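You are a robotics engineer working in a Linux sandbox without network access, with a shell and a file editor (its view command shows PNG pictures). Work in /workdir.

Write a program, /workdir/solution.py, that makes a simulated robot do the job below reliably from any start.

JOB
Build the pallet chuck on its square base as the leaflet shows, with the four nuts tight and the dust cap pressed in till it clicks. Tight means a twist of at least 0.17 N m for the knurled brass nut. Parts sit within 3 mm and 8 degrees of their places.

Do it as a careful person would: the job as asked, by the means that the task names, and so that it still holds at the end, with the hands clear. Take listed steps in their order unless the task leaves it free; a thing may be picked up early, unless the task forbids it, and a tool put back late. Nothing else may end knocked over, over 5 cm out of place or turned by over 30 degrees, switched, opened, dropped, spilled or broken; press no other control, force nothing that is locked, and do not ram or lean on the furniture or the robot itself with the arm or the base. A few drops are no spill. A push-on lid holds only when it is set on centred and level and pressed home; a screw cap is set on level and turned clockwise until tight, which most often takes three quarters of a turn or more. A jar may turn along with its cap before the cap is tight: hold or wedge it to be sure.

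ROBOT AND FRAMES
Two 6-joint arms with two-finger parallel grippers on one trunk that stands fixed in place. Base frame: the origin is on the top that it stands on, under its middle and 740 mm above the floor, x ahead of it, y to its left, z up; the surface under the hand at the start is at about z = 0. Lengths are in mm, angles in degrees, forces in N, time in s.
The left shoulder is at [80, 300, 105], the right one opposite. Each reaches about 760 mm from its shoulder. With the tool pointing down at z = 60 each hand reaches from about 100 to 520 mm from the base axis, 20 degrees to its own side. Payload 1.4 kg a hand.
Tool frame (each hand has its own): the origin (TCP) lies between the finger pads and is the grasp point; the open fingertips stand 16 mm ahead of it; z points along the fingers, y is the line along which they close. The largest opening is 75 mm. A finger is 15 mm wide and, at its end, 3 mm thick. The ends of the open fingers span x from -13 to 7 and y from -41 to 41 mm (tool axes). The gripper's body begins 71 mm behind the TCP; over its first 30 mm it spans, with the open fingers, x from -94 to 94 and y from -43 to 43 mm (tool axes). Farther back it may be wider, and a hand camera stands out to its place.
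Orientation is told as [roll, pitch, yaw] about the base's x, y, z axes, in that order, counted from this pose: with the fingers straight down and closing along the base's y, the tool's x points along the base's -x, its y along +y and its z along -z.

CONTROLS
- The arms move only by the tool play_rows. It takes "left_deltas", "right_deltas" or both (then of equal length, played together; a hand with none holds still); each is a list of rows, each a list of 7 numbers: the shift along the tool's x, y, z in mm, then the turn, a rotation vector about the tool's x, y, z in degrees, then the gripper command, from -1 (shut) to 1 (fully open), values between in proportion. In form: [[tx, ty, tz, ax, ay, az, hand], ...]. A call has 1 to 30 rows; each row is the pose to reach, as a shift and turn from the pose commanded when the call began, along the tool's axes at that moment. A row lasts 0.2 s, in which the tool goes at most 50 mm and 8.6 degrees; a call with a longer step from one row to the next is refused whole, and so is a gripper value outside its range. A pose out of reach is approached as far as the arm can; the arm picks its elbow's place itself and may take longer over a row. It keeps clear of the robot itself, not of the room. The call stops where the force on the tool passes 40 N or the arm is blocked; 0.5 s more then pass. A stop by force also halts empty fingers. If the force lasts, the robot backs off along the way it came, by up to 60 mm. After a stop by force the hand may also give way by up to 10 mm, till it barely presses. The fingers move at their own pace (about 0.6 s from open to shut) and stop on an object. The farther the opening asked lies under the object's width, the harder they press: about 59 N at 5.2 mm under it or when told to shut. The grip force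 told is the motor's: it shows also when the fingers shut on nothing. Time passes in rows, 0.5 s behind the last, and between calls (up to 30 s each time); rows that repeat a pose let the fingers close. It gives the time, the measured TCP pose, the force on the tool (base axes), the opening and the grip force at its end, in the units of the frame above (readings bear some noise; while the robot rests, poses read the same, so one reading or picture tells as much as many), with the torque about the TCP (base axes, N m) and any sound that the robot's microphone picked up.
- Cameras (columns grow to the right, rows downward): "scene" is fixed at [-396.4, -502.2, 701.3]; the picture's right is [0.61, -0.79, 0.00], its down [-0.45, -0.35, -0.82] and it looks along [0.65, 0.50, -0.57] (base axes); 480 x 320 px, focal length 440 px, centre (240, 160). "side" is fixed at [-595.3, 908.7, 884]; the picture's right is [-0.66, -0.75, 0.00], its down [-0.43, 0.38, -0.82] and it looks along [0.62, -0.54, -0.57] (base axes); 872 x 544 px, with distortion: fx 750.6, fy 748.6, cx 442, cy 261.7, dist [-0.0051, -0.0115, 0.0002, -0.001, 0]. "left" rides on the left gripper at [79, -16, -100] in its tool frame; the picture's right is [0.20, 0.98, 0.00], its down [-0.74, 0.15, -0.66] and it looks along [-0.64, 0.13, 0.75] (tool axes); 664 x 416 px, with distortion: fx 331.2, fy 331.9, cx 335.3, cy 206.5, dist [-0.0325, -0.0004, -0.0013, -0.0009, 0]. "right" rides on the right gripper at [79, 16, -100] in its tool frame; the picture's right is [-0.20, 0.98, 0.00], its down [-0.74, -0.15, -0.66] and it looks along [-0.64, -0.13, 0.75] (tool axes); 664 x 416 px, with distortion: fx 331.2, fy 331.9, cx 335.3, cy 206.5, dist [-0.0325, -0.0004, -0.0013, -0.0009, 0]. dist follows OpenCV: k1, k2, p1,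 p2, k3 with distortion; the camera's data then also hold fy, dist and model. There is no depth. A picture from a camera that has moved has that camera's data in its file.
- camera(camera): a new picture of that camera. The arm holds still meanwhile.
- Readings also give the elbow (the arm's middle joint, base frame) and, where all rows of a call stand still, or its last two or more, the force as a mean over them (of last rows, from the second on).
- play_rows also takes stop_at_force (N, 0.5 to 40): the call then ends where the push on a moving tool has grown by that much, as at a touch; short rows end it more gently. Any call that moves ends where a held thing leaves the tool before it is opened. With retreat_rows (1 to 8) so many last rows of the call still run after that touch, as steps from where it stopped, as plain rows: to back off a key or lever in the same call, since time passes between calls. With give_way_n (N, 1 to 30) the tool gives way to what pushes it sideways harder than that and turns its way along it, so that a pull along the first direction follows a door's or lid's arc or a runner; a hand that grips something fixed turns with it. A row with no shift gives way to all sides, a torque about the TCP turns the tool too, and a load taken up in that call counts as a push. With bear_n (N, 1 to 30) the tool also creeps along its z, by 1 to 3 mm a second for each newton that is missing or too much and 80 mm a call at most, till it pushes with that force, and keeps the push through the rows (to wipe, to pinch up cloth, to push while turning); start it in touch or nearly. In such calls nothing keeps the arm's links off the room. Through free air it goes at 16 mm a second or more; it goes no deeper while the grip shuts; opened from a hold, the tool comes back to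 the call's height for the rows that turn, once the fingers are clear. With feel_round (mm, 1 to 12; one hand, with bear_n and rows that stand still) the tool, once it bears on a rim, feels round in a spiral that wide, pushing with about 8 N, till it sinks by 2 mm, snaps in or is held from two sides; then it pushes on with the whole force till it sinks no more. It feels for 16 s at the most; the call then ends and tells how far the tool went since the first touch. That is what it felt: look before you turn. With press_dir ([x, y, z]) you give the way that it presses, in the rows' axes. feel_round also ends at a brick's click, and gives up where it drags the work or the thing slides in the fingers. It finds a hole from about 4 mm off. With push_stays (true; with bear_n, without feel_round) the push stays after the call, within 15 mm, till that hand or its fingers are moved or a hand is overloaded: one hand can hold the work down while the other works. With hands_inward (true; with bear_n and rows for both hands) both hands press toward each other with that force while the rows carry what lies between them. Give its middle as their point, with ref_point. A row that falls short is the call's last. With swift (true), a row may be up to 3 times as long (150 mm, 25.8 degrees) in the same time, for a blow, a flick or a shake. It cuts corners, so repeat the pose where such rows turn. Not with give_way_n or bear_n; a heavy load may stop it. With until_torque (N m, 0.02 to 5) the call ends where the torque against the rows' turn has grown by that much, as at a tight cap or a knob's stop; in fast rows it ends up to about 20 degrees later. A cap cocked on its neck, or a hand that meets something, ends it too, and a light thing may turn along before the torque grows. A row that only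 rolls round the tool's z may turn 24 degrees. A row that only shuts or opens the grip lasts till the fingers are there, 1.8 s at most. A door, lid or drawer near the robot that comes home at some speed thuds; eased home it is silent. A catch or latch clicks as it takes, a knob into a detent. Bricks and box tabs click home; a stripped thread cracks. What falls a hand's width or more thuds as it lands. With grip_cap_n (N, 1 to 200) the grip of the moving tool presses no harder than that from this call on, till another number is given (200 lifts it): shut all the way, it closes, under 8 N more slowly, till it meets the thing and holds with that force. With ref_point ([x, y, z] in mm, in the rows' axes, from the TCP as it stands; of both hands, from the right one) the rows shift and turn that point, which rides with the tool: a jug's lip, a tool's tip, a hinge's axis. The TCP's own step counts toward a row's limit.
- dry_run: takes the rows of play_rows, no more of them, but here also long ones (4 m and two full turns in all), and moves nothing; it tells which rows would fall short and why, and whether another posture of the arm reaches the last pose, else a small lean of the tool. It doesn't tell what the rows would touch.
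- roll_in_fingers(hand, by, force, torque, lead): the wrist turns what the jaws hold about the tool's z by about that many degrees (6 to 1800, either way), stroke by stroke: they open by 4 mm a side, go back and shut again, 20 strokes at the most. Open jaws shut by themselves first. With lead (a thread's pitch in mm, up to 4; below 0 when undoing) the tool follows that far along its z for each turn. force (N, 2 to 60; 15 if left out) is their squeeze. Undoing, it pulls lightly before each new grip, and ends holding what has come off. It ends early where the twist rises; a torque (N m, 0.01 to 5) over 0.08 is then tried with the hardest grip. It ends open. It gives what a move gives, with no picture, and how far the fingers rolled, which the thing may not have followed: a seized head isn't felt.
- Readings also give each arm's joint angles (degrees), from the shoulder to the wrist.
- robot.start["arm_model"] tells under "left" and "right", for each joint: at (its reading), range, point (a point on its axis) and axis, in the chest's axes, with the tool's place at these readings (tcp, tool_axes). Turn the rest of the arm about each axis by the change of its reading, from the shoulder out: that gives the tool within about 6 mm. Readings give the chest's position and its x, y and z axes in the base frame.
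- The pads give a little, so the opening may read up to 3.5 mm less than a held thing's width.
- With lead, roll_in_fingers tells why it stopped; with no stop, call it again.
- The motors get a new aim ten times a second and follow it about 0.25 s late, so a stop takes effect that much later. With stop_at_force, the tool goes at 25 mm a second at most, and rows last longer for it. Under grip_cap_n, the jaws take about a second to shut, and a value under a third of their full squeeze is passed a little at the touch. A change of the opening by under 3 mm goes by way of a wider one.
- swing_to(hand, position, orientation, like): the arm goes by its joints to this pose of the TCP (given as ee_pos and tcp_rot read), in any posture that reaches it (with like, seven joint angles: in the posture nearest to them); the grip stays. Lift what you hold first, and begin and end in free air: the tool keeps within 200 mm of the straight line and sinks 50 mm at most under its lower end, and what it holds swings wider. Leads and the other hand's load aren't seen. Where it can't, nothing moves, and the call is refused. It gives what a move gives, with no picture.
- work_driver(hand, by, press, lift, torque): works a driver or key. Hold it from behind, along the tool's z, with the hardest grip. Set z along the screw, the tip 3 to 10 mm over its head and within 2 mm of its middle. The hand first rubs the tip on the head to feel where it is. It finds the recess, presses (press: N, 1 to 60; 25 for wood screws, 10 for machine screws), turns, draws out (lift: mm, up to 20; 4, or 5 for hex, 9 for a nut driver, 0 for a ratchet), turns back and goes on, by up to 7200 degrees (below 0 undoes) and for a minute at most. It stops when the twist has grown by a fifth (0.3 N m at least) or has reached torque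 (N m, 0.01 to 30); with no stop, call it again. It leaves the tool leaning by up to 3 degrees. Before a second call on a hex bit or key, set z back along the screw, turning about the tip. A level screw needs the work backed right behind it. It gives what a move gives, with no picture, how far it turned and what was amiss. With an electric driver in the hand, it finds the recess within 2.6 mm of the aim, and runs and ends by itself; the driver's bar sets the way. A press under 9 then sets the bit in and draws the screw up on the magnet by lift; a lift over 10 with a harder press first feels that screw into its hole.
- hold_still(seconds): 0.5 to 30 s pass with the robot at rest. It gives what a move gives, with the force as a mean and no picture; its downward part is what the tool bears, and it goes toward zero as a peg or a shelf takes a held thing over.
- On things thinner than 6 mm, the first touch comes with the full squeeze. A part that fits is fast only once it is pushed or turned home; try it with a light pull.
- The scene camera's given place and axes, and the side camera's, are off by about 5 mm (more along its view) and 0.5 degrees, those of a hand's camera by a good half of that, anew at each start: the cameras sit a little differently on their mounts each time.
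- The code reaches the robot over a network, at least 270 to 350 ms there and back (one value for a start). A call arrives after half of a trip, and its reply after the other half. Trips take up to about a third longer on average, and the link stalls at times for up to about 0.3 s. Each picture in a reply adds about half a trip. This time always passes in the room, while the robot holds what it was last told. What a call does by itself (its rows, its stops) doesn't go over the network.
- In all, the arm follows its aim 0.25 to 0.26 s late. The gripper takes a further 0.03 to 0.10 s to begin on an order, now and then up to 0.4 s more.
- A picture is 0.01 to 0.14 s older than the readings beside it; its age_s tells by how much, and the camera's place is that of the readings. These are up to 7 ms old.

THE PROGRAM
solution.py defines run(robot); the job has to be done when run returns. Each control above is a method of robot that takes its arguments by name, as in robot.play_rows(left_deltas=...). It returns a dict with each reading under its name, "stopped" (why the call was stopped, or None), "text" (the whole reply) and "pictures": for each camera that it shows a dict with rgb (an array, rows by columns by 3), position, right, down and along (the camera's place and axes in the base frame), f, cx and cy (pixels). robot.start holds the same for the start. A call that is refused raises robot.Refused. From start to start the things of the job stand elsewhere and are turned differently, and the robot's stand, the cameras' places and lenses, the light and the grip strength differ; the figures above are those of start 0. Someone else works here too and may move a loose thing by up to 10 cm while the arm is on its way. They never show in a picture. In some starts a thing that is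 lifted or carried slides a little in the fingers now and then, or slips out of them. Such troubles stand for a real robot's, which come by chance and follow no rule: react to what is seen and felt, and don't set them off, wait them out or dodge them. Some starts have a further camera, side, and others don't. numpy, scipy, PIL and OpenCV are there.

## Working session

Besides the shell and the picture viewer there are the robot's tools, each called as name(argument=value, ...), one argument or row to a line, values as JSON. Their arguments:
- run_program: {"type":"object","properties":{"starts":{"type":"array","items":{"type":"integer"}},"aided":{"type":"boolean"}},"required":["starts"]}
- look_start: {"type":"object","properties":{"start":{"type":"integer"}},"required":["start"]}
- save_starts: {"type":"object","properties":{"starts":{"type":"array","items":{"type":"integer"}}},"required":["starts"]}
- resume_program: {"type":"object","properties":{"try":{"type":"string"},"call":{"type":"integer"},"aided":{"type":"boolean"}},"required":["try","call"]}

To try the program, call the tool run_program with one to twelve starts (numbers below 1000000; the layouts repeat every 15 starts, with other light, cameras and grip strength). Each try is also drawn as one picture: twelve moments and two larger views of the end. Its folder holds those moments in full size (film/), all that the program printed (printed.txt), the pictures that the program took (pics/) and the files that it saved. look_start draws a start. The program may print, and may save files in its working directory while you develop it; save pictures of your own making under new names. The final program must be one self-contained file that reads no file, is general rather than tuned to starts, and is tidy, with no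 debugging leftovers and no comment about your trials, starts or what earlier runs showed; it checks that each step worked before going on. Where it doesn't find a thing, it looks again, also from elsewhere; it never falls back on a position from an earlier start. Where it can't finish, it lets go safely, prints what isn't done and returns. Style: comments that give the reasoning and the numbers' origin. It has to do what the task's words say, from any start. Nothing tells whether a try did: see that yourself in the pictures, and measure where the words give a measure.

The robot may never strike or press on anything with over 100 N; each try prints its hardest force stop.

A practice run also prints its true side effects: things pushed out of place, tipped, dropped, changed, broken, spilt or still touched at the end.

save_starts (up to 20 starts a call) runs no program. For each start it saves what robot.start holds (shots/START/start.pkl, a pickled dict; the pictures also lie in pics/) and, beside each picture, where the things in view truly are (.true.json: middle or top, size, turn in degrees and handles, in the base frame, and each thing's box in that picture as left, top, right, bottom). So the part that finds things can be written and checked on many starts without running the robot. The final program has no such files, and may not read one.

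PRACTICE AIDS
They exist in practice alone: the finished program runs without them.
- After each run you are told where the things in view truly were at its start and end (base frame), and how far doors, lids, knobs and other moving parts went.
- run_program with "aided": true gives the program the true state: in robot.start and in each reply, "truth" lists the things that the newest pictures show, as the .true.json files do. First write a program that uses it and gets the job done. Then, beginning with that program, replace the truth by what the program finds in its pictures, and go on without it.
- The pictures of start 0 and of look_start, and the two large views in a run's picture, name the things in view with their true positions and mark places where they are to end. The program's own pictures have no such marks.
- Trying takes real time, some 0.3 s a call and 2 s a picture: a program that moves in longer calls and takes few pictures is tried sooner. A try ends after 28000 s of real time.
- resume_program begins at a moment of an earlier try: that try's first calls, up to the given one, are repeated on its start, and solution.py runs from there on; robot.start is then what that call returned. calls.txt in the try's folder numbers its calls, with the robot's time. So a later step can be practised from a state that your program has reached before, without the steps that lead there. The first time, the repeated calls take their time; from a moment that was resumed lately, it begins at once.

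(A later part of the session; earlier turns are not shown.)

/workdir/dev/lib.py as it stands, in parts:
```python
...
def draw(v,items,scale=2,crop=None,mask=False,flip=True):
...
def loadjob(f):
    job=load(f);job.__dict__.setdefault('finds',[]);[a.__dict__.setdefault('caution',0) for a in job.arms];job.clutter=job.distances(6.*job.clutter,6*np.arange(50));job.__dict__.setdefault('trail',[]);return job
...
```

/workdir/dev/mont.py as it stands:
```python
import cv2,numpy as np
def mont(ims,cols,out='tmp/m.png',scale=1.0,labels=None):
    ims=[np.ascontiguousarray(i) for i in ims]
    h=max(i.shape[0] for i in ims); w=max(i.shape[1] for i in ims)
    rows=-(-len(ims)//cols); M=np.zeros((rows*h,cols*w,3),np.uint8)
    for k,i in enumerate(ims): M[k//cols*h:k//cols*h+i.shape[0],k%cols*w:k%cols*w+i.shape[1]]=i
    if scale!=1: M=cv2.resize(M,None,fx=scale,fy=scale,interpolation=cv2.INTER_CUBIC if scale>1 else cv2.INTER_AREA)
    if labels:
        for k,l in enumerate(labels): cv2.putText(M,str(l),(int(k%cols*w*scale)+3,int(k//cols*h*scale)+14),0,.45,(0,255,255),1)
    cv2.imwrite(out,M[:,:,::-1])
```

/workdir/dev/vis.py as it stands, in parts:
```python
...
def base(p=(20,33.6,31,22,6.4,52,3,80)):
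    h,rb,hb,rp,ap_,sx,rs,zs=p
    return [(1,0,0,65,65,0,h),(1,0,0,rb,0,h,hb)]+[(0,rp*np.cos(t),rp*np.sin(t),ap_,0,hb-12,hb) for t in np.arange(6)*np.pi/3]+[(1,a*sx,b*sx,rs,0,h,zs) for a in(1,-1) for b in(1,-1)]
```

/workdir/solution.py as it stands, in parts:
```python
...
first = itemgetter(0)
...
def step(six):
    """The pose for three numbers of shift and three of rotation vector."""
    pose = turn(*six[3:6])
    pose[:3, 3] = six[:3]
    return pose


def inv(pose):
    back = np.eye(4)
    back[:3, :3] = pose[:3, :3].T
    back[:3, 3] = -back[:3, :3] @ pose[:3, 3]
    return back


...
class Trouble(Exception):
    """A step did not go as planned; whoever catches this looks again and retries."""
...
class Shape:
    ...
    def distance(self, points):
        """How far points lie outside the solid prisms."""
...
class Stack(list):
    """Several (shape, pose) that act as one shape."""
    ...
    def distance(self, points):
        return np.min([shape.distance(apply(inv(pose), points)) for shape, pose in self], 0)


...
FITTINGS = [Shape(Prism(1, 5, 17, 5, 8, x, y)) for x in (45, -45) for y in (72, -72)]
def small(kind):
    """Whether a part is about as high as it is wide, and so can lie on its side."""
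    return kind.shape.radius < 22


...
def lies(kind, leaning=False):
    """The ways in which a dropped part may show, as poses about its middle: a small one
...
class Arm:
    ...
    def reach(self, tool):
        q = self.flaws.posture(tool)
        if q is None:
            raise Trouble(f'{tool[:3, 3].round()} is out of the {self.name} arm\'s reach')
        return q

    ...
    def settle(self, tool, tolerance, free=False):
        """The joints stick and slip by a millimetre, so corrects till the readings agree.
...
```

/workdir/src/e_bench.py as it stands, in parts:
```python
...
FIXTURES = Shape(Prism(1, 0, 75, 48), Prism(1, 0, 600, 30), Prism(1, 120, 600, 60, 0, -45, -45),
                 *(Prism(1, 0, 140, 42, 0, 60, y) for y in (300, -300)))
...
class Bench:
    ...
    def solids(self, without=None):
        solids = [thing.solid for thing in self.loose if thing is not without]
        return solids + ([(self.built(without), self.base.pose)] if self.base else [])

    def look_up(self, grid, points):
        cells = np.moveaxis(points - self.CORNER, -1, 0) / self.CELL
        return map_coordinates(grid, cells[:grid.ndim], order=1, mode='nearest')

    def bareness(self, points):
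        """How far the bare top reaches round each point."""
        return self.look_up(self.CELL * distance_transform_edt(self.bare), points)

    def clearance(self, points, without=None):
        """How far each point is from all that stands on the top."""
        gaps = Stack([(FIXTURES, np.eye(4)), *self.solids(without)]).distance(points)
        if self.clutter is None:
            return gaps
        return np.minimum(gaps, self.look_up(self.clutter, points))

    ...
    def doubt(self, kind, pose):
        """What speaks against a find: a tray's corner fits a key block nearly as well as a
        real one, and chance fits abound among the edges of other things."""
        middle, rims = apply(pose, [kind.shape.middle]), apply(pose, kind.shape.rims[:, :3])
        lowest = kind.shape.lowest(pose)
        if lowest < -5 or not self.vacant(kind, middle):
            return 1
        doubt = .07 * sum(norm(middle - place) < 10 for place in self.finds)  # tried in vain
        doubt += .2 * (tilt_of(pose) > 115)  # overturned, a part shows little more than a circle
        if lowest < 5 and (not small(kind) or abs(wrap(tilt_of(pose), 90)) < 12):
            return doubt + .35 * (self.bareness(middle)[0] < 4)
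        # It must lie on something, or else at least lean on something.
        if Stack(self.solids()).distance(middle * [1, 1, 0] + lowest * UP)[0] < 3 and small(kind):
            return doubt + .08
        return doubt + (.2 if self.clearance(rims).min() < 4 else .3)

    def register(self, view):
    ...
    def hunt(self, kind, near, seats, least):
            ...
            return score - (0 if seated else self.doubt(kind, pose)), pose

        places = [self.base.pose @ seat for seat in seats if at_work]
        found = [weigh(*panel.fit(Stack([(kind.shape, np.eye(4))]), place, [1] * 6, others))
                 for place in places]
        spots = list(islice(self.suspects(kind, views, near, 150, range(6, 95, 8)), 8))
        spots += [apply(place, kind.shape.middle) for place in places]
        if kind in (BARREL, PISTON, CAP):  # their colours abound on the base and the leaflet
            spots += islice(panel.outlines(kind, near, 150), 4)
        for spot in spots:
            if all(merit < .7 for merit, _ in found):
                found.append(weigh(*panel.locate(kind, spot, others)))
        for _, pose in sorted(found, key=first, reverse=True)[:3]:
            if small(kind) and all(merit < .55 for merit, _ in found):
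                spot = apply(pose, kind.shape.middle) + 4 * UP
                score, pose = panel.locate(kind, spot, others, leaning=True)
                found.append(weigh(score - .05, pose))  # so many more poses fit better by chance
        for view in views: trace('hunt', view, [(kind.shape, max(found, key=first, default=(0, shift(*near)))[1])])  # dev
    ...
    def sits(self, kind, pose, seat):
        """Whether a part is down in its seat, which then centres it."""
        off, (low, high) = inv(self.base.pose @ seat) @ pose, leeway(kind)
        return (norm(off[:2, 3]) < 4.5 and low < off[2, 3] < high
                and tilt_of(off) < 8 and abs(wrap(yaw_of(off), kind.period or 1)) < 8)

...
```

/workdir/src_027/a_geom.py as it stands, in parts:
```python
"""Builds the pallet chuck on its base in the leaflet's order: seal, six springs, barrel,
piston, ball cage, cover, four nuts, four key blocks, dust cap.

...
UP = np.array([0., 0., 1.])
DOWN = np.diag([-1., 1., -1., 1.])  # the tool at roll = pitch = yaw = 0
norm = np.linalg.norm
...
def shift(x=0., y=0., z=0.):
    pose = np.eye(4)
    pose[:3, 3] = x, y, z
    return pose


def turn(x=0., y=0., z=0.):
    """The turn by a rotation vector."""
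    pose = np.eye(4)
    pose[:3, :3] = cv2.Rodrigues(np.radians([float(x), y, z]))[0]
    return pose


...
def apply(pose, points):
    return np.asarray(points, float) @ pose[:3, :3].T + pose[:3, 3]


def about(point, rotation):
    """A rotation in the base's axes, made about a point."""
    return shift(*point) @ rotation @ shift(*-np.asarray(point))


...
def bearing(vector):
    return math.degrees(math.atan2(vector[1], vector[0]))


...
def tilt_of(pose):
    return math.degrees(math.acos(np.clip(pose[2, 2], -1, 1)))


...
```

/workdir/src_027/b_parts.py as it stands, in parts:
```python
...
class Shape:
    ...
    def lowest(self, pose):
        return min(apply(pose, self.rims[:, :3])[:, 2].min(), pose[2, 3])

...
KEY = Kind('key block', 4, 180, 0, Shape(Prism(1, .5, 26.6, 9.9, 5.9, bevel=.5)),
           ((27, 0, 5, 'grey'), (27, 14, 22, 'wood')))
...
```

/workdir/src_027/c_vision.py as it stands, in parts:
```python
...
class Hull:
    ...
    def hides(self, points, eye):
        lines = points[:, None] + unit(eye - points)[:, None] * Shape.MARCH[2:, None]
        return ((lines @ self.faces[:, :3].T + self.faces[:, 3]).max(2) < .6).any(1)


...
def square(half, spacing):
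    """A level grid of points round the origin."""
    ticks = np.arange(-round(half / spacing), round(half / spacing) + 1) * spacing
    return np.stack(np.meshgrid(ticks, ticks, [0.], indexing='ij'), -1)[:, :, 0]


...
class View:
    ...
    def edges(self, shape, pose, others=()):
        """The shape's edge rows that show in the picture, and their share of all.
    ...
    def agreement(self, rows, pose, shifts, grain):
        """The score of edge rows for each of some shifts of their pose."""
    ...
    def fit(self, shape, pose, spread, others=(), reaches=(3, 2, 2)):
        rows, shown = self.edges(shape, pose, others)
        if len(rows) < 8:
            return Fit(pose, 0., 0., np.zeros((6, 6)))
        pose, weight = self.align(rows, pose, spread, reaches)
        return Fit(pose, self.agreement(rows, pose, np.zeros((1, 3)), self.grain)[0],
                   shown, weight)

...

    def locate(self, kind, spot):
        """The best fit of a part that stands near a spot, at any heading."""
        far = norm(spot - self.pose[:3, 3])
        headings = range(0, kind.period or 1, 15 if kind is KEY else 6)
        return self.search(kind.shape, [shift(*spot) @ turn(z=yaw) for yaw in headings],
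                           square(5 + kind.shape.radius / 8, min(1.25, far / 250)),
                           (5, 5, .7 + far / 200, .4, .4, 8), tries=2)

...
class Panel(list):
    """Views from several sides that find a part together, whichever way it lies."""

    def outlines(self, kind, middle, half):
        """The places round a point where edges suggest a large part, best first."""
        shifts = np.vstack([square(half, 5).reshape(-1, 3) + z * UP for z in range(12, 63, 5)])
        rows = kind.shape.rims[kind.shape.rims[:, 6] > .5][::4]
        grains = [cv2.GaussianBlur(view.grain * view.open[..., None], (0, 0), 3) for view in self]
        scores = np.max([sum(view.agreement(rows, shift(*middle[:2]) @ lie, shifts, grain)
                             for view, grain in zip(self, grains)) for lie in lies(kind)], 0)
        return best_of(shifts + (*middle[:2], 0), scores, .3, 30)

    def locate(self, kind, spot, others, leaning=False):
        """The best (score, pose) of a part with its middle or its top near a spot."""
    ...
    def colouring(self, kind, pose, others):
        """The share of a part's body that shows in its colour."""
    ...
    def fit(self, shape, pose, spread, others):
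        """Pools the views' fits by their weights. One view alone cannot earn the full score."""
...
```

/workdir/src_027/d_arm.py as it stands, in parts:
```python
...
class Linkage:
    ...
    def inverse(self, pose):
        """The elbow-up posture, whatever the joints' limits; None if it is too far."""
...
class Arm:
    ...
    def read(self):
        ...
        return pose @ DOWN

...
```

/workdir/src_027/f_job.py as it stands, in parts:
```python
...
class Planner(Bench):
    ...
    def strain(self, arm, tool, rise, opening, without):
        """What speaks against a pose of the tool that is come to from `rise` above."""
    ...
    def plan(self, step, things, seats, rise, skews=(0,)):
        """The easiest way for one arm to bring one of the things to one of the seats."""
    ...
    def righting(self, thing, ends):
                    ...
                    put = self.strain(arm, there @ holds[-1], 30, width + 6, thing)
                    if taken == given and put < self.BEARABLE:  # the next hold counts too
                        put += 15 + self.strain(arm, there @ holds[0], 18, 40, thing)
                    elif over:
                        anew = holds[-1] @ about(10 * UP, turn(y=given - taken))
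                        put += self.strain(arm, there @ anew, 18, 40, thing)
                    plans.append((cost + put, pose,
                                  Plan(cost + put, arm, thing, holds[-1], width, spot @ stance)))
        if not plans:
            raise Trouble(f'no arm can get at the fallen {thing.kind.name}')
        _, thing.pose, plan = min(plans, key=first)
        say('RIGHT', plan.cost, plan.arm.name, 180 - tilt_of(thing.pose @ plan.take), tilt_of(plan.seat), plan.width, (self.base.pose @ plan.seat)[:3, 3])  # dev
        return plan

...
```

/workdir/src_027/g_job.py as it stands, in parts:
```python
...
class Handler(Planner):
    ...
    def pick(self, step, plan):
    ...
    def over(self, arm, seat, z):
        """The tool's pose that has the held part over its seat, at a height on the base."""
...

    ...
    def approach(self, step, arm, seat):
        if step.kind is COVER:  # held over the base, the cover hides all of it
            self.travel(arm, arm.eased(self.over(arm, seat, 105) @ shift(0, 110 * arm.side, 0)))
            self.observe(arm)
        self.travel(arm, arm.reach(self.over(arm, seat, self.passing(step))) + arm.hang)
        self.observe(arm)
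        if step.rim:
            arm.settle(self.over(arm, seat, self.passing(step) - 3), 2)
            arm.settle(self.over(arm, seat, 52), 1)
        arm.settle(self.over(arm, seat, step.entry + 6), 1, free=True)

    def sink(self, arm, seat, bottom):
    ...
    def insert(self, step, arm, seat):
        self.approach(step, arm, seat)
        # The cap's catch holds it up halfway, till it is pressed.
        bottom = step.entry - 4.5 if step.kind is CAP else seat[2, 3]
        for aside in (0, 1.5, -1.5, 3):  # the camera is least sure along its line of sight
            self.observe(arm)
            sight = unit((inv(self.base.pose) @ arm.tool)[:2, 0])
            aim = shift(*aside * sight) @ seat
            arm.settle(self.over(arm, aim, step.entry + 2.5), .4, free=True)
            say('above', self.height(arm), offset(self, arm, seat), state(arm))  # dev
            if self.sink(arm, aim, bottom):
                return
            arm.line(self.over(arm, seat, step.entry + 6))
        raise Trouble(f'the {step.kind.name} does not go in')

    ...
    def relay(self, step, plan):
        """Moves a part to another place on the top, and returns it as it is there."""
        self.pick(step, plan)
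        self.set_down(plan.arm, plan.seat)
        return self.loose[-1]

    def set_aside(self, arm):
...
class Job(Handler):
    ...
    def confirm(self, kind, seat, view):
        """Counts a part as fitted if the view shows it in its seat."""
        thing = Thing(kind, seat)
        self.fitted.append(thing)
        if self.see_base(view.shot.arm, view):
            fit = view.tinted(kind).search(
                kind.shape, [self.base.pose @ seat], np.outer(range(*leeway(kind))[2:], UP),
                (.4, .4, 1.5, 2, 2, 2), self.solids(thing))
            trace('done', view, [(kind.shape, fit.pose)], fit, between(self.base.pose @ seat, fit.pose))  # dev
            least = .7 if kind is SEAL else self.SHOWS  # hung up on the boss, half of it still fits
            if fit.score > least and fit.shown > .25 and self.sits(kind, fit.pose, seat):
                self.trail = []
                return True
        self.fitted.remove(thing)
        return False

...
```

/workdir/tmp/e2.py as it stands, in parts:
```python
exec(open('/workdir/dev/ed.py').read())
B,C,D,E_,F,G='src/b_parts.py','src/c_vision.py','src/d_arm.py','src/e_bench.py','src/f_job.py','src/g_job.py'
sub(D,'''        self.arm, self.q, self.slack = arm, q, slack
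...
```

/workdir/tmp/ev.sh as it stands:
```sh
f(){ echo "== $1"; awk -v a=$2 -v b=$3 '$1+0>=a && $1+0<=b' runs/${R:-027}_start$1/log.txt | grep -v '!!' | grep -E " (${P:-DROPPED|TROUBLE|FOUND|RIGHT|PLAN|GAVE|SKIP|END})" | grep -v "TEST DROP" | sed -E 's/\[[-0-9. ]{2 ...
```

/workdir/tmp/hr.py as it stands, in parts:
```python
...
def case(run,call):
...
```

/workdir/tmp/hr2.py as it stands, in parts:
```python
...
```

```bash
cd /workdir && . tmp/ev.sh; export P="pick|grip|above|down|rub|done|TROUBLE|PLAN|DROPPED|FOUND|RIGHT"; f 123 660 1000 110 | head -50; grep -n "def state" -A8 dev/*.py | cut -c1-220 | head -14
```

```text
== 123
661 pick 0.4 1.0 
663 grip [-0.8 0.2 0.3 -0.3 -0.1 -0.2] lag[ 1.4 -0.9 1.8] F[ 4. -3. 0.] w11.1
666 DROPPED key at row 6 of 18 [ 374. -253.8 140.4]
684 FOUND key [ 521.1 -242.1 6.2] 90.11
684 PLAN key 2.9 2.9 True right [ 469.8 -425.7] 8.0 12
686 pick 0.7 1.0 
688 pick 0.6 1.0 
695 grip [ 1.1 -0.6 0.2 0.1 0.2 -0.3] lag[0.7 0.2 2.4] F[-4. 2. -0.] w11.4
703 above 72.0 [ 0.1 -0.1] lag[-2.6 -1.1 -1.3] F[-0. 0. -1.] w11.4
704 down 70.9 [0.6 1.2] lag[-2.3 0.3 1.6] F[ 1. -1. -0.] w11.4
705 down 65.0 [-0. -0.] lag[-2.1 0.2 -0.3] F[ 1. 0. -0.] w11.4
706 down 63.9 [0.4 0.3] lag[-1.7 0.4 0.8] F[1. 0. 0.] w11.4
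710 done 0.6 0.7 
710 RIGHT 33.1 right 36.0 90.0 26.1 [ 483. -151.7 10. ]
712 pick 0.4 1.0 
715 pick 0.1 1.0 
715 T the key is not where it was 
766 FOUND key [208.1 -21.1 28. ] 90.38
766 RIGHT 37.5 left 43.0 9.3 21.1 [298. 218. 0.7]
768 T the left arm stopped: stopped in row 24 (left hand): the force on the tool passed its limit at 40 N (the
769 RIGHT 44.3 left 43.0 9.3 21.1 [298. 218. 0.7]
773 pick 0.2 0.8 
773 T the key is not where it was 
825 FOUND key [207.7 -21.4 28.3] 90.46
825 RIGHT 48.7 left 43.0 9.4 21.1 [297.8 217.9 0.7]
828 pick 0.2 0.8 
828 T the key is not where it was 
942 FOUND key [203.2 -30.6 34.8] 92.85
942 RIGHT 51.7 left 43.0 11.8 13.2 [186.9 197.9 1.6]
945 pick 0.3 1.0 
952 T the hand does not get to the key 
960 FOUND key [249.6 20.6 47.6] 90.69
960 RIGHT 34.2 left 36.0 9.6 12.1 [298.8 220.3 1.2]
964 pick 0.5 0.5 
971 T the hand does not get to the key 
978 FOUND key [265.7 -3.5 76.2] 89.82
978 RIGHT 19.2 left 20.0 89.8 26.1 [377. 260.5 6.1]
980 pick 0.8 0.8 
982 pick 0.8 0.9 
985 grip [-0.1 0.2 -1.1 -0.3 0. -0.3] lag[ 1.6 -0.9 2.7] F[2. 0. 1.] w26.1
990 down 31.9 lag[-1.5 -1.5 1.8] F[-1. -1. 0.] w26.1
991 down 19.6 lag[-1.5 -1.2 1.5] F[ 0. 0. -0.] w26.1
992 down 11.1 lag[-0.7 -0.4 2.4] F[-0. 0. 1.] w26.1
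993 down 7.5 lag[-0.6 -0.7 2.2] F[0. 1. 1.] w26.1
994 down 6.2 lag[-0.3 -0.5 4.4] F[ 1. -0. 2.] w26.1
995 down 5.9 lag[0.2 0.6 7.8] F[-0. -1. 5.] w26.1
998 RIGHT 1.0 left 36.0 9.0 20.1 [325.5 322.2 0.5]
1000 pick 0.9 1.0 [ 0.3 -0. 2.5 0. 0.2 0.1]
dev/lib.py:42:def state(a): return ''
dev/lib.py-43-def checkpoint(j): pass
dev/lib.py-44-import json
dev/lib.py-45-def picview(job,run,f):
dev/lib.py-46-    p=json.load(open(f));p['rgb']=cv2.imread(f[:-4]+'png')[...,::-1].copy();h=f.split('_')[-1][:-5];arm=[a for a in job.arms if a.name==h][0]
dev/lib.py-47-    best=None
dev/lib.py-48-    if not hasattr(arm,'given'):
dev/lib.py-49-        st=pickle.load(open('shots/0/start.pkl','rb'));arm.given=inv(readpose(st,h))@campose(st['pictures'][h])
dev/lib.py-50-    q=arm.linkage.inverse(campose(p)@inv(arm.given))
--
dev/tail.py:10:def state(arm):
dev/tail.py-11-    lag = (arm.linkage.forward(arm.q) - arm.linkage.forward(arm.aim))[:3, 3]
dev/tail.py-12-    return ' '.join(f'lag{lag} F{np.array(arm.reply[arm.name + "_wrist_force"]).round()} w{arm.opening}'.split())
dev/tail.py-13-def offset(job, arm, seat):
```

```bash
cd /workdir && cat > tmp/ab.py <<'E'
import glob,collections,numpy as np,sys,re
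ent=dict(seal=32,spring=32,barrel=32,piston=60,ball=72,cover=81,nut=81,key=70.3,dust=85)
D=collections.defaultdict(list)
for f in [f for r in sys.argv[1:] for f in sorted(glob.glob(f'runs/{r}_*/log.txt'))]:
    kind=None
    for l in open(f,errors='ignore'):
        w=l.split()
        if len(w)<3 or '!!' in l: continue
        if w[1]=='PLAN': kind=w[2]
        if w[1]=='above':
            a=[[float(x) for x in g.split()] for g in re.findall(r'\[(.*?)\]',l)]
            dz=float(w[2])-ent[kind]-2.5
            D[kind].append((round(float(np.linalg.norm([*a[0],.4*dz])),1),round(dz,1),round(float(np.linalg.norm(a[1]))),f.split('start')[1].split('/')[0]+':'+w[0]))
for k,v in D.items():
    v=sorted(v);print(k,len(v),v[-7:]); print('     lag',sorted(v,key=lambda x:x[2])[-4:])
E
python tmp/ab.py 023 025 027; . tmp/ev.sh; export P="pick|grip|TROUBLE|PLAN|DROPPED|FOUND|RIGHT"; f 116 690 800 110 | head -24;  f 117 200 700 110 | grep -A14 -m1 "does not get"; ls runs/027_start116 | grep -v tr | head -20 | tr '\n' ' '
```

```text
seal 39 [(0.8, -0.4, 2, '87:73'), (0.9, -0.7, 2, '97:113'), (0.9, -0.5, 1, '121:76'), (1.0, 0.5, 2, '115:82'), (1.0, 0.8, 1, '75:78'), (1.1, -0.9, 4, '89:76'), (1.7, -0.9, 2, '101:112')]
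     lag [(0.5, -0.9, 4, '120:71'), (0.6, -1.2, 4, '80:73'), (0.6, 0.0, 4, '83:75'), (1.1, -0.9, 4, '89:76')]
spring 236 [(2.9, 1.2, 3, '118:231'), (3.0, 0.9, 2, '83:244'), (3.1, 1.8, 9, '118:247'), (3.3, 0.6, 1, '83:260'), (4.0, -1.7, 19, '95:180'), (4.0, 5.3, 33, '95:160'), (4.9, -1.2, 9, '95:196')]
     lag [(3.1, 1.8, 9, '118:247'), (4.9, -1.2, 9, '95:196'), (4.0, -1.7, 19, '95:180'), (4.0, 5.3, 33, '95:160')]
barrel 34 [(0.6, 1.2, 14, '89:279'), (0.7, -0.5, 11, '83:364'), (0.7, -0.1, 10, '121:298'), (0.7, 0.7, 8, '114:272'), (0.7, 1.3, 8, '82:274'), (0.8, -0.6, 11, '76:268'), (0.8, -0.5, 6, '96:311')]
     lag [(0.4, -0.6, 13, '119:394'), (0.5, -0.1, 13, '123:361'), (0.6, -0.7, 14, '78:269'), (0.6, 1.2, 14, '89:279')]
piston 35 [(0.6, -0.4, 6, '82:299'), (0.6, 0.1, 5, '117:700'), (0.6, 0.9, 20, '114:301'), (0.7, -1.1, 4, '87:269'), (0.7, -0.7, 9, '78:302'), (1.3, 2.4, 17, '99:296'), (1.8, -1.1, 18, '99:310')]
     lag [(0.3, -0.5, 14, '80:317'), (1.3, 2.4, 17, '99:296'), (1.8, -1.1, 18, '99:310'), (0.6, 0.9, 20, '114:301')]
ball 32 [(0.6, -1.0, 3, '81:309'), (0.6, -0.4, 3, '83:414'), (0.6, -0.3, 4, '77:336'), (0.6, 0.1, 4, '93:310'), (0.6, 0.3, 4, '78:328'), (0.6, 0.7, 3, '112:343'), (0.8, -0.4, 2, '96:371')]
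     lag [(0.4, -0.8, 5, '97:451'), (0.4, -0.7, 5, '82:330'), (0.4, 0.0, 5, '76:324'), (0.4, 0.1, 5, '88:312')]
cover 55 [(2.6, 0.3, 8, '82:378'), (2.8, 3.1, 14, '76:475'), (2.9, 0.7, 20, '76:399'), (3.1, -0.4, 9, '82:482'), (3.2, 0.9, 8, '82:406'), (3.3, 3.1, 14, '76:492'), (3.4, -0.7, 18, '75:416')]
     lag [(1.5, -0.7, 20, '76:368'), (2.9, 0.7, 20, '76:399'), (0.4, -0.6, 21, '120:378'), (1.3, -0.8, 22, '83:459')]
nut 131 [(1.1, 0.7, 1, '87:399'), (1.2, 0.0, 2, '76:630'), (1.3, -3.0, 4, '98:514'), (1.3, 0.6, 2, '81:476'), (1.5, -3.5, 3, '97:563'), (2.1, 1.2, 6, '81:463'), (2.5, -0.1, 5, '81:489')]
     lag [(1.0, 0.0, 5, '83:536'), (2.5, -0.1, 5, '81:489'), (0.5, -0.4, 6, '91:558'), (2.1, 1.2, 6, '81:463')]
key 149 [(2.7, 0.4, 2, '82:1142'), (3.0, -2.2, 26, '119:953'), (4.6, -1.1, 31, '119:937'), (5.5, -1.4, 39, '119:921'), (9.0, 15.0, 64, '119:823'), (10.5, 15.2, 63, '119:904'), (12.1, 8.4, 81, '119:839')]
     lag [(5.5, -1.4, 39, '119:921'), (10.5, 15.2, 63, '119:904'), (9.0, 15.0, 64, '119:823'), (12.1, 8.4, 81, '119:839')]
dust 35 [(1.0, 1.8, 1, '91:1102'), (1.2, -2.9, 2, '81:914'), (1.3, 0.9, 1, '122:791'), (2.5, 3.9, 3, '82:1174'), (2.7, 4.8, 3, '82:1202'), (2.9, 3.6, 4, '82:1188'), (3.6, 3.9, 2, '82:1216')]
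     lag [(2.9, 3.6, 4, '82:1188'), (0.3, -0.3, 5, '98:918'), (0.3, -0.1, 5, '89:1201'), (0.5, 0.4, 6, '87:896')]
== 116
714 T no arm can get at the fallen key 
715 T no arm can get at the fallen key 
716 T no arm can get at the fallen key 
717 T no arm can get at the fallen key 
718 T no arm can get at the fallen key 
719 T no arm can get at the fallen key 
720 T no arm can get at the fallen key 
721 T no arm can get at the fallen key 
722 T no arm can get at the fallen key 
723 T no arm can get at the fallen key 
724 T no arm can get at the fallen key 
725 T no arm can get at the fallen key 
726 T no arm can get at the fallen key 
727 T no arm can get at the fallen key 
728 PLAN dust cap 1.5 1.5 True right [ 299.8 -632.6] 0.0 22
730 pick 0.6 0.9 
732 pick 0.7 0.9 
734 grip [ 0.3 0.1 1.5 -0.2 0. -0. ] lag[1. 0.3 1. ] F[ 1. -1. 0.] w20.6
251 T the hand does not get to the spring 
258 FOUND spring [126.7 67.2 7.3] 91.43
258 RIGHT 52.5 left 20.0 91.4 12.0 [288.7 317.2 6.6]
260 pick 0.7 0.9 
262 pick 0.8 0.8 
269 T the hand does not get to the spring 
276 FOUND spring [126.4 67.4 6.9] 91.40
276 RIGHT 60.5 right 20.0 91.4 25.2 [140.4 -99.1 6.6]
279 pick 0.6 1.0 [0.3 0.3 1.2 2.6 0. 0.1]
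281 pick 0.6 1.0 
288 T the hand does not get to the spring 
296 FOUND spring [126.9 67.1 7.6] 91.44
296 RIGHT 55.0 left 20.0 91.4 12.0 [232. 329.3 6.6]
298 pick 0.8 0.8 
300 pick 0.7 0.8 
calls.txt film film.png log.txt pics printed.txt solution.py state_111.pkl state_132.pkl state_161.pkl state_198.pkl state_227.pkl state_255.pkl state_278.pkl state_351.pkl state_398.pkl state_426.pkl state_467.pkl state_512.pkl state_536.pkl 
```

```bash
cd /workdir && export OMP_NUM_THREADS=1 OPENBLAS_NUM_THREADS=1; ls runs/027_start116/state_7*.pkl runs/027_start117/state_2*.pkl runs/027_start123/state_[67]*.pkl | tr '\n' ' '; cat > tmp/d116.py <<'E'
exec(open('/workdir/dev/lib.py').read())
job=loadjob(sorted(glob.glob('runs/027_start116/state_71*.pkl'))[0])
t=[t for t in job.loose if t.kind is KEY][0]
print(t.pose,job.base.pose[:3,3],[(x.kind.name,x.pose[:2,3]) for x in job.loose])
arm=job.arms[1];shape=KEY.shape;middle=apply(t.pose,shape.middle)
print('bearing from foot',bearing(middle-arm.linkage.foot),norm(middle-arm.linkage.foot),'axis',bearing(t.pose[:,2]))
for end in (0,180):
  pose=about(middle,turn(z=end))@t.pose
  x,y,z=apply(pose,(shape.height/2+4)*UP);z=max(z,shape.lowest(pose)+10)
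  for taken,yaw in [(-36,0),(43,180)]+[(a,b) for a in (0,20,36,-30) for b in (0,90)]:
    level=shift(x,y,z)@turn(z=bearing(pose[:,2])+yaw);tool=level@turn(y=-taken)@DOWN@shift(-1,0,-10)
    q=arm.linkage.inverse(tool)
    print(end,taken,yaw,q,round(job.strain(arm,tool,18,34,t),1))
E
python tmp/d116.py; . tmp/ev.sh; f 116 600 714 100 | tail -8
```

```text
runs/027_start116/state_714.pkl runs/027_start116/state_721.pkl runs/027_start116/state_728.pkl runs/027_start116/state_747.pkl runs/027_start117/state_214.pkl runs/027_start117/state_240.pkl runs/027_start123/state_603.pkl runs/027_start123/state_628.pkl runs/027_start123/state_657.pkl runs/027_start123/state_710.pkl [[   0.02   -0.01    1.    586.02]
 [   1.      0.01   -0.02 -329.87]
 [  -0.01    1.      0.01   51.25]
 [   0.      0.      0.      1.  ]] [ 374.43 -174.41   -0.2 ] [('dust cap', array([ 299.81, -632.6 ])), ('key block', array([ 586.02, -329.87])), ('key block', array([ 219.75, -234.74]))]
bearing from foot -3.1744352108624123 542.5844710064897 axis -1.0385518514454872
0 -36 0 None inf
0 43 180 None inf
0 0 0 None inf
0 0 90 None inf
0 20 0 None 1168.9
0 20 90 None inf
0 36 0 [ -3.45  38.1  -17.83 -56.25   1.42   1.95] 955.3
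0 36 90 None inf
0 -30 0 None inf
0 -30 90 None inf
180 -36 0 [  -3.96   24.19   16.58  -76.74    1.71 -177.64] inf
180 43 180 [ -3.6   30.59  -2.28 -71.28   1.75   1.88] 390.0
180 0 0 [  -3.39   59.83  -61.65    1.83   -0.   -177.65] inf
180 0 90 None inf
180 20 0 None inf
180 20 90 None inf
180 36 0 None inf
180 36 90 None inf
180 -30 0 [  -3.86   26.41    8.74  -65.12    1.41 -177.55] inf
180 -30 90 None inf
601 PLAN key 8.4 8.4 True right [ 161. -378.] 12.0 20
623 PLAN key 28.4 41.5 False right [ 147.2 -275.6] 33.0 20
632 DROPPED key at row 10 of 25 [ 225.1 -177.7 102.6]
644 FOUND key [ 219.8 -234.7 4.7] 90.52
644 RIGHT 20.5 right 20.0 90.5 26.2 [ 379.9 -375.9 5.9]
663 RIGHT 1.9 right 36.0 9.0 19.8 [ 296.6 -343.6 0.4]
683 PLAN key 2.0 2.0 True right [ 300. -344.6] 8.0 12
714 T no arm can get at the fallen key 
```

```bash
cd /workdir && export OMP_NUM_THREADS=1 OPENBLAS_NUM_THREADS=1; . tmp/ev.sh; f 116 536 601 100 | tail -8; grep -h "FOUND" runs/02[357]_start*/log.txt | grep -v '!!' | sed -E 's/key block/key/; s/dust cap/cap/; s/ball cage/cage/' | tr -d '[]' | awk '$6>12{printf "%s %s(%d,%d,%d)t%d; ",$1,$3,$4,$5,$6,$7}'; echo; python tmp/hr2.py 27:123:678 27:123:684 27:123:766 27:123:942
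```

```text
555 PLAN key 2.8 2.8 True right [ 521.2 -504.6] 8.0 12
572 T the hand does not get to the key 
576 SKIP something holds the right arm back 
578 FOUND key [ 502. -499.8 6.3] 90.58
578 PLAN key 4.0 4.0 True right [ 477.2 -602.8] 16.0 12
589 DROPPED key at row 5 of 21 [ 502.8 -418.2 163.3]
601 FOUND key [ 586. -329.9 51.2] 89.57
601 PLAN key 8.4 8.4 True right [ 161. -378.] 12.0 20
90 seal(373,-173,27)t6; 338 piston(370,-175,63)t177; 407 piston(373,-175,61)t176; 82 seal(347,397,12)t0; 418 nut(214,4,76)t3; 351 piston(350,25,60)t174; 135 spring(341,347,27)t90; 180 spring(245,58,37)t90; 909 key(305,104,64)t0; 90 seal(411,-241,28)t8; 285 spring(421,-235,37)t90; 494 nut(363,45,84)t0; 573 key(420,-282,64)t0; 86 seal(373,65,27)t6; 412 nut(227,170,12)t2; 625 nut(237,158,23)t88; 886 key(276,-186,12)t92; 486 key(340,-109,64)t0; 544 key(279,-162,29)t91; 244 spring(415,177,26)t1; 880 key(324,100,90)t0; 375 cage(424,-126,22)t0; 488 nut(348,-229,67)t18; 601 key(586,-329,51)t89; 880 nut(538,-124,65)t89; 971 key(203,158,76)t89; 144 spring(336,35,31)t1; 594 nut(271,29,80)t87; 931 key(344,-268,13)t93; 213 spring(297,-36,29)t92; 286 spring(369,-54,31)t1; 699 key(317,-98,75)t87; 628 key(331,52,75)t90; 769 key(360,75,64)t0; 137 spring(265,-74,38)t88; 766 key(208,-21,28)t90; 825 key(207,-21,28)t90; 942 key(203,-30,34)t92; 960 key(249,20,47)t90; 978 key(265,-3,76)t89; 
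27:123:678 key bl - 15s seat 0 | 0.50>0.20[ 299 -143  79]t90 0.38>0.18[ 519 -120  27]t91
27:123:684 key bl same 15s seat 0 | 0.49>0.49[ 521 -229  6]t91 0.30>0.10[ 368 -345  18]t78
27:123:766 key bl same 14s 0.75/0.2 0.78/0.4 0.74/0.2 seat 0.0 | 0.60>0.52[209 -7 25]t90 0.55>0.35[195 -22 58]t91
27:123:942 key bl same 14s 0.74/0.2 0.75/0.7 0.73/0.5 seat 0.0 | 0.51>0.43[205 -16 30]t93 0.49>0.29[205 -20 43]t28
```

```bash
cd /workdir && export OMP_NUM_THREADS=1 OPENBLAS_NUM_THREADS=1; cat > tmp/b123.py <<'E'
exec(open('/workdir/tmp/hr.py').read().split("if __name__")[0])
ims=[]
for c in (678,684):
    job,views,kind,near,seats,found=case('027_start123',c);job.finds=[]
    panel=Panel(views);spot=np.array([400,-374,22.])
    for lean in (False,True):
        s,p=panel.locate(KEY,spot+4*UP,job.solids(),lean)
        print(c,near,lean,round(s,2),apply(p,KEY.shape.middle),tilt_of(p),panel.colouring(KEY,p,job.solids()),job.doubt(KEY,p))
    for v in views: ims.append(draw(v,[(KEY.shape,p)],scale=3,crop=330))
cv2.imwrite('tmp/m.png',np.vstack([np.hstack(ims[:3]),np.hstack(ims[3:6])])[...,::-1])
E
python tmp/b123.py; for r in $(grep -l -E "^(625 FOUND nut \[ ?237|544 FOUND key block \[ ?279|412 FOUND nut \[ ?227|886 FOUND key block \[ ?276|931 FOUND key block \[ ?344|880 FOUND nut \[ ?538)" runs/02[357]_start*/log.txt); do echo $r; grep -v '!!' $r | grep -E " (FOUND|TROUBLE|grip) " | grep -A1 -E "^(625 FOUND nut|544 FOUND key|412 FOUND nut|886 FOUND key|931 FOUND key|880 FOUND nut)" | cut -c1-70; done
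```

```text
678 [ 364.36 -258.45    0.  ] False 0.65 [ 400.36 -375.48   20.32] 91.00076733853595 0.9896907 0.2
678 [ 364.36 -258.45    0.  ] True 0.59 [ 401.76 -376.44   18.56] 84.89554983647055 0.9896907 0.2
684 [ 359.37 -370.      0.  ] False 0.71 [ 399.65 -374.44   22.68] 89.42832028686915 0.99310344 0.2
684 [ 359.37 -370.      0.  ] True 0.71 [ 399.67 -374.38   22.83] 88.72870862198323 0.99310344 0.2
runs/027_start113/log.txt
412 FOUND nut [227.7 170.7 12.2] 2.12
418 grip [0.2 0.5 0.2 0. 0.2 0.5] lag[0.7 0.5 0.6] F[0. 0. 0.] w20.9
--
625 FOUND nut [237.6 158.4 23.1] 88.91
633 grip [-0.3 0.8 0.5 0.2 0.2 0.2] lag[ 0.3 0.3 -0.8] F[ 1. -0. 0.] w
--
886 FOUND key block [ 276.6 -186.4 12.9] 92.44
893 grip [ 1.3 -0.4 0.2 0.2 0.2 0.1] lag[-0.6 0.4 0.2] F[-1. -0. 0.] w
runs/027_start114/log.txt
544 FOUND key block [ 279.6 -162.3 29.3] 91.65
548 TROUBLE the key block is not where it was [-79.5 39.6 -20.7 -29.4 
runs/027_start117/log.txt
880 FOUND nut [ 538.1 -124.8 65.2] 89.96
885 TROUBLE the nut is not where it was [ 5.4 54.2 -45.5 -12.9 37.9 -9
runs/027_start118/log.txt
931 FOUND key block [ 344.3 -268.4 13.4] 93.67
937 grip [-0.1 0.3 0. 0. -0.4 -0.1] lag[1. 0.1 1. ] F[ 4. -0. 2.] w11.
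```

View /workdir/tmp/m.png

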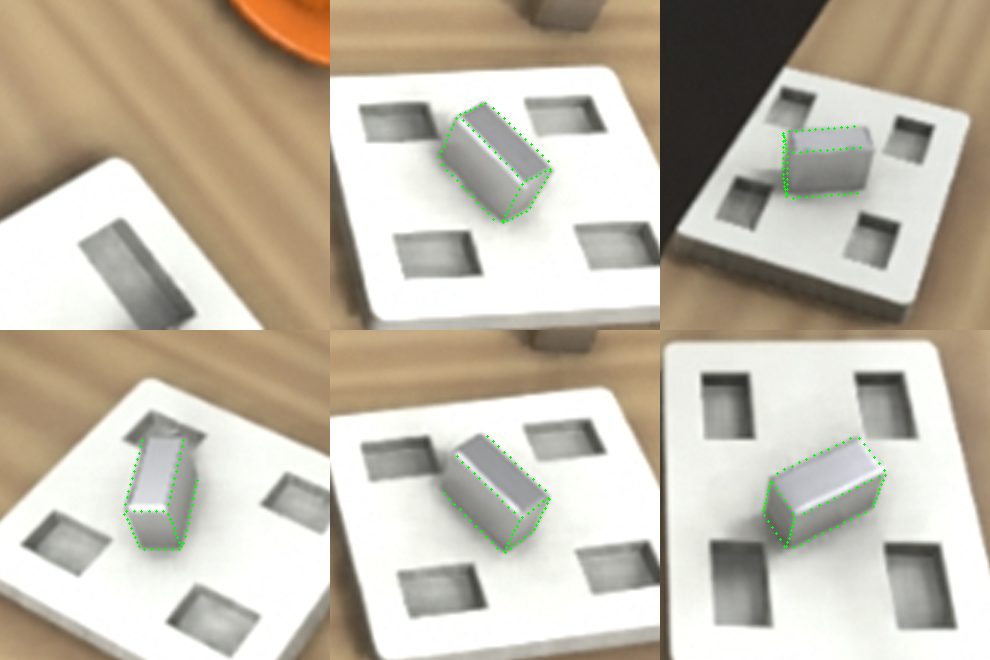

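```bash
cd /workdir && export OMP_NUM_THREADS=1 OPENBLAS_NUM_THREADS=1; grep -n "def agreement" -A20 src/c_vision.py; grep -n "def best_of" -A12 src/*.py; grep -n "def square" -A6 src/*.py; cat tmp/hr.py | head -40; grep -n FITTINGS src/*.py
```

```text
174:    def agreement(self, rows, pose, shifts, grain):
175-        """The score of edge rows for each of some shifts of their pose."""
176-        u, v = self.trace(rows, pose)[1].T
177-        wanted = np.float32(np.c_[u * u - v * v, 2 * u * v] * rows[:, 6:] / rows[:, 6].sum())
178-        points = np.float32(apply(inv(self.pose) @ pose, rows[:, :3]).T)[:, None]
179-        shifts = np.float32(shifts @ self.pose[:3, :3]).T[..., None]
180-        return np.concatenate([
181-            np.tensordot(sample(grain, self.lens(*points + shifts[:, i:i + 100])), wanted)
182-            for i in range(0, shifts.shape[1], 100)])
183-
184-    def snap(self, rows, pose, reach):
185-        """Looks across each edge, up to reach pixels, for the picture's own edge."""
186-        pixels, along = self.trace(rows, pose)
187-        across = along[:, ::-1] * [1, -1]
188-        ticks = np.arange(-reach - 1, reach + 1.1, .5)
189-        lines = pixels[:, None] + across[:, None] * ticks[:, None]
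190-        light = sum(sample(self.light, lines + along[:, None] * k) for k in (-1, 0, 1)) / 3
191-        light /= (light.mean(1, keepdims=True) + .01) ** .75
192-        slope = norm(light[:, 2:] - light[:, :-2], axis=2)
193-        before, here, after = slope[:, :-2], slope[:, 1:-1], slope[:, 2:]
194-        peaks = (here > before) * (here >= after) * here
src/c_vision.py:46:def best_of(points, scores, least, apart):
src/c_vision.py-47-    """The points that score highest, best first, and no two of them close together."""
src/c_vision.py-48-    while scores.max() > least:
src/c_vision.py-49-        spot = points.reshape(-1, 3)[scores.argmax()]
src/c_vision.py-50-        scores[norm(points - spot, axis=-1) < apart] = 0
src/c_vision.py-51-        yield spot
src/c_vision.py-52-
src/c_vision.py-53-
src/c_vision.py-54-class View:
src/c_vision.py-55-    """One picture of a hand camera. pose is the camera's, and may be corrected later."""
src/c_vision.py-56-
src/c_vision.py-57-    def __init__(self, picture, pose, wood=None):
src/c_vision.py-58-        self.pose, self.shot = pose, None
src/c_vision.py:40:def square(half, spacing):
src/c_vision.py-41-    """A level grid of points round the origin."""
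src/c_vision.py-42-    ticks = np.arange(-round(half / spacing), round(half / spacing) + 1) * spacing
src/c_vision.py-43-    return np.stack(np.meshgrid(ticks, ticks, [0.], indexing='ij'), -1)[:, :, 0]
src/c_vision.py-44-
src/c_vision.py-45-
src/c_vision.py-46-def best_of(points, scores, least, apart):
exec(open('/workdir/dev/lib.py').read())
cv2.setNumThreads(1)
def case(run,call):
    d=f'/workdir/runs/{run}';n=max(n for n in [int(re.findall(r'state_(\d+)',f)[0]) for f in glob.glob(d+'/state*')] if n<call)
    job=loadjob(f'{d}/state_{n}.pkl');kind=None;found=None
    for l in open(d+'/log.txt',errors='ignore'):
        w=l.split()
        if len(w)<3 or not w[0].isdigit(): continue
        if w[1]=='FOUND' and int(w[0])==call: found=np.array([float(x) for x in re.findall(r'\[(.*)\]',l)[0].split()])
        if int(w[0])>=call: continue
        if w[1]=='PLAN':
            kind=[k for k in KINDS if k.name.startswith(w[2])][0]
            if int(w[0])>=n:
                p=[float(x) for x in re.findall(r'\[(.*?)\]',l)[0].split()]
                job.loose=[t for t in job.loose if not(t.kind is kind and norm(t.pose[:2,3]-p[:2])<8)]
    if kind.count==1: job.loose=[t for t in job.loose if t.kind is not kind]
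    views=[]
    for f in sorted(glob.glob(f'{d}/tr/{call:04d}*hunt*')):
        v=loadtr(f)[0];v.shot=type('S',(),dict(pose=staticmethod(lambda p=v.pose:p)));views.append(v)
    # where the views were aimed
    P=square(400,10).reshape(-1,3)+np.mean([v.pose[:3,3] for v in views],0)*[1,1,0]
    sc=sum(cv2.blur(sample(v.open,v.project(P.reshape(81,81,3))),(13,13)).ravel()-norm(P-v.pose[:3,3],axis=1)/600 for v in views)
    st=[s for s in STEPS if s.kind is kind][0]
    return job,views,kind,P[sc.argmax()],job.free_seats(st),found
if __name__=='__main__':
  for a in sys.argv[1:]:
    r,s,c=a.split(':');t0=time.time()
    job,views,kind,near,seats,found=case(f'0{r}_start{s}',int(c));views=job.masked(kind,views);others=job.solids()
    spots=[apply(job.base.pose@seat,kind.shape.middle) for seat in seats if job.base.gap(shift(*near))<150]
    spots+=islice(job.suspects(kind,views,near,150,range(6,95,8)),8);panel=Panel(v.tinted(kind) for v in views);o=[];R=[]
    for spot in spots: R.append((*panel.locate(kind,spot,others),spot,''))
    R=[(*x,panel.colouring(kind,x[1],others)) for x in R];t1=time.time()
    for x in sorted([x for x in R if job.base.gap(x[1])<100],key=lambda x:-x[0]*min(1,2*x[4]))[:1]:
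        sc,pose=panel.locate(kind,apply(x[1],kind.shape.middle)+4*UP,others,True);R.append((sc,pose,x[2],'L',panel.colouring(kind,pose,others)))
    seen=[]
    for sc,pose,spot,tag,fill in sorted(R,key=lambda x:-x[0]):
        m=apply(pose,kind.shape.middle);low=kind.shape.lowest(pose)
        if sc<.3 or any(norm(m-x)<3 for x in seen) and not tag: continue
        seen.append(m);sup=Stack(others).distance(np.array([[*m[:2],low]]))[0]
        o.append(f"   {'*' if found is not None and norm(found-m)<17 else ' '}{tag or ' '} s{sc:.2f} f{fill:.2f} d{job.doubt(kind,pose):.2f} low{low:.0f} sup{sup:.0f} bare{job.bareness(m[None])[0]:.0f} t{tilt_of(pose):.0f} {m.round().astype(int)} {'SITS' if any(job.sits(kind,pose,x) for x in seats) else ''}")
src/b_parts.py:139:FITTINGS = [Shape(Prism(1, 5, 17, 5, 8, x, y)) for x in (45, -45) for y in (72, -72)]
src/e_bench.py:335:                 + [(shape, base) for shape in FITTINGS if kind is not KEY])
src/e_bench.py:358:        known = Stack(self.solids() + [(shape, self.base.pose) for shape in FITTINGS])
```

```bash
cd /workdir && export OMP_NUM_THREADS=1 OPENBLAS_NUM_THREADS=1; cat > tmp/ed28.py <<'E'
def rep(f,a,b):
    s=open(f).read();assert s.count(a)==1,(f,a,s.count(a));open(f,'w').write(s.replace(a,b))
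s=open('src/c_vision.py').read();i=s.index("    def outlines(");j=s.index("    def locate(")
open('src/c_vision.py','w').write(s[:i]+'''    def outlines(self, kind, points):
        """The points at which edges suggest a part's middle, best first."""
        shape, middle = kind.shape, points.mean(0)
        poses = shift(*middle) @ lies(kind)
        scores = np.zeros((len(poses), len(points)))
        for view in self:
            grain = cv2.GaussianBlur(view.grain * view.open[..., None], (0, 0), 3)
            for own, pose in zip(scores, poses):
                rows = (shape.edges(apply(inv(pose), view.pose[:3, 3]))[::2] if small(kind)
                        else shape.rims[shape.rims[:, 6] > .5][::4])
                own += view.agreement(rows, pose, points - middle, grain)
        return best_of(points, scores.max(0), .3, 15 if small(kind) else 30)

'''+s[j:])
B='src/e_bench.py'
rep(B,'''            spots += islice(panel.outlines(kind, near, 150), 4)
''','''            spots += islice(panel.outlines(kind, layers(near, 150, 5, range(12, 63, 5))), 4)
        if kind is KEY:  # grey does not stand out on the white trays, which are 12 high
            points = layers(near, 150, 3, (18, 22, 25))
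            points = points[(self.bareness(points) < 1) & (self.clearance(points + 50 * UP) > 9)]
            spots += islice(panel.outlines(kind, points), 3) if len(points) else []
''')
rep('src/c_vision.py','''def best_of(''','''def layers(middle, half, spacing, heights):
    """Such grids round a point at several heights, as one list."""
    return np.reshape([square(half, spacing) + (*middle[:2], z) for z in heights], (-1, 3))


def best_of(''')
rep(B,'''        lowest = kind.shape.lowest(pose)
        if lowest < -5 or''','''        lowest, solids = kind.shape.lowest(pose), Stack(self.solids())
        if lowest < -5 or''')
rep(B,'''        if lowest < 5 and (not small''','''        doubt += .3 * solids.hides(middle + 15 * UP, middle[0] + 500 * UP)[0]  # under the cover
        if lowest < 5 and (not small''')
rep(B,'''        # It must lie on something, or else at least lean on something.
        if Stack(self.solids()).distance(middle * [1, 1, 0] + lowest * UP)[0] < 3 and small(kind):
            return doubt + .08
        return doubt + (.2 if self.clearance(rims).min() < 4 else .3)
''','''        # It must lie on something, or at least lean on it. The leaflet is too steep to bear it.
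        if solids.distance(middle * [1, 1, 0] + lowest * UP)[0] < 3 and small(kind):
            return doubt + .08
        gaps = self.clearance(rims) if lowest < 25 else solids.distance(rims)
        return doubt + (.2 if gaps.min() < 4 else .3)
''')
rep(B,'''        gaps = Stack([(FIXTURES, np.eye(4)), *self.solids(without)]).distance(points)
''','''        known = Stack([(FIXTURES, np.eye(4)), *self.solids(without), *self.fittings()])
        gaps = known.distance(points)
''')
rep(B,'''    def look_up(''','''    def fittings(self):
        return [(shape, self.base.pose) for shape in FITTINGS if self.base]

    def look_up(''')
rep(B,'''                 + [(shape, base) for shape in FITTINGS if kind is not KEY])''','''                 + ([] if kind is KEY else self.fittings()))''')
rep(B,'''        known = Stack(self.solids() + [(shape, self.base.pose) for shape in FITTINGS])
        return (known.distance(points) > 2) | (kind.count == 1)''','''        return (Stack(self.solids() + self.fittings()).distance(points) > 2) | (kind.count == 1)''')
rep('src/f_job.py','''        if not plans:
            raise Trouble(f'no arm can get at the fallen''','''        if not plans:
            self.loose.remove(thing)  # it may be no part at all, so other finds get their turn
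            raise Trouble(f'no arm can get at the fallen''')
G='src/g_job.py'
rep(G,'''        arm.settle(self.over(arm, seat, step.entry + 6), 1, free=True)
''','''        self.hover(arm, seat, step.entry + 6, 1)

    def hover(self, arm, seat, z, tolerance):
        """Brings the held part to rest over its seat, where there should be free air."""
        if arm.settle(self.over(arm, seat, z), tolerance, free=True) > 5:
            raise Trouble(f'something is in the way of the {arm.held.kind.name}')
''')
rep(G,'''            arm.settle(self.over(arm, aim, step.entry + 2.5), .4, free=True)
''','''            self.hover(arm, aim, step.entry + 2.5, .4)
''')
rep(G,'''            if fit.score > least and fit.shown > .25 and self.sits(kind, fit.pose, seat):
''','''            # An empty slot has many of a key block's edges, but not its colour.
            if (fit.score > least and fit.shown > .25 and self.sits(kind, fit.pose, seat)
                    and Panel([view]).colouring(kind, fit.pose, self.solids(thing)) > .15):
''')
rep(G,'''        self.pick(step, plan)
        self.insert(step, plan.arm, plan.seat)
''','''        self.pick(step, plan)
        self.goal = plan.arm.reach(self.base.pose @ plan.seat @ plan.take)
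        self.insert(step, plan.arm, plan.seat)
''')
E
python tmp/ed28.py && python dev/build.py final && awk 'length>100' solution.py | wc -l; python tmp/hr2.py 27:123:678 27:123:684 27:123:766 27:123:942 27:116:601 27:117:880 27:114:544; for r in runs/02[357]_start*; do grep -v '!!' $r/log.txt | awk -v r=$r '$2=="PLAN"{k=$3} $2=="hunt" && $1!=c {c=$1; if(k=="key"||k=="barrel"||k=="piston"||k=="dust"){split(r,a,/[_\/]|start/); printf "%s=%d:%s:%s ", k,a[2],a[4],c}}'; done
```

```text
2158 lines 110398 bytes
0
key=23:76:1103 key=23:77:816 key=23:77:823 key=23:77:922 barrel=23:80:272 key=25:100:981 key=25:100:987 piston=25:101:338 piston=25:101:407 barrel=25:92:303 barrel=25:92:309 barrel=25:92:353 barrel=25:92:359 barrel=25:92:365 barrel=25:92:371 barrel=25:92:415 barrel=25:92:422 barrel=25:92:428 barrel=25:92:435 barrel=25:92:473 barrel=25:92:480 barrel=25:92:487 barrel=25:92:494 barrel=25:93:245 dust=25:93:812 piston=25:94:351 key=25:96:909 barrel=25:97:378 key=25:97:974 barrel=25:98:259 key=25:99:1109 key=25:99:1115 key=25:99:1121 key=25:99:1156 key=25:99:1200 key=25:99:1245 key=25:99:1251 key=25:99:1258 key=25:99:1264 key=25:99:1309 key=25:99:1316 key=25:99:1321 key=25:99:1328 piston=27:112:296 key=27:112:573 dust=27:112:622 dust=27:112:628 key=27:113:767 key=27:113:880 key=27:113:886 dust=27:113:1008 dust=27:113:1014 key=27:114:486 key=27:114:538 key=27:114:544 key=27:114:557 key=27:114:623 key=27:114:629 dust=27:114:711 piston=27:115:351 key=27:115:615 key=27:115:624 key=27:115:665 key=27:115:687 key=27:115:721 key=27:115:742 key=27:115:748 key=27:115:880 piston=27:116:302 piston=27:116:324 key=27:116:578 key=27:116:601 key=27:116:644 key=27:117:971 key=27:117:1057 dust=27:117:1108 key=27:118:761 key=27:118:841 key=27:118:931 piston=27:119:422 key=27:119:699 key=27:119:793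 key=27:120:555 key=27:120:628 dust=27:120:738 piston=27:121:314 piston=27:121:338 key=27:122:674 key=27:122:732 key=27:122:769 key=27:123:678 key=27:123:684 key=27:123:722 key=27:123:766 key=27:123:781 key=27:123:825 key=27:123:836 key=27:123:880 key=27:123:887 key=27:123:893 key=27:123:899 key=27:123:942 key=27:123:960 key=27:123:978 dust=27:123:1072 Traceback (most recent call last):
  File "/workdir/tmp/hr2.py", line 15, in <module>
    pose=job.hunt(kind,near,seats,.36)
  File "/workdir/src/e_bench.py", line 418, in hunt
    spots += islice(panel.outlines(kind, points), 3) if len(points) else []
                    ~~~~~~~~~~~~~~^^^^^^^^^^^^^^
TypeError: Panel.outlines() missing 1 required positional argument: 'half'
```

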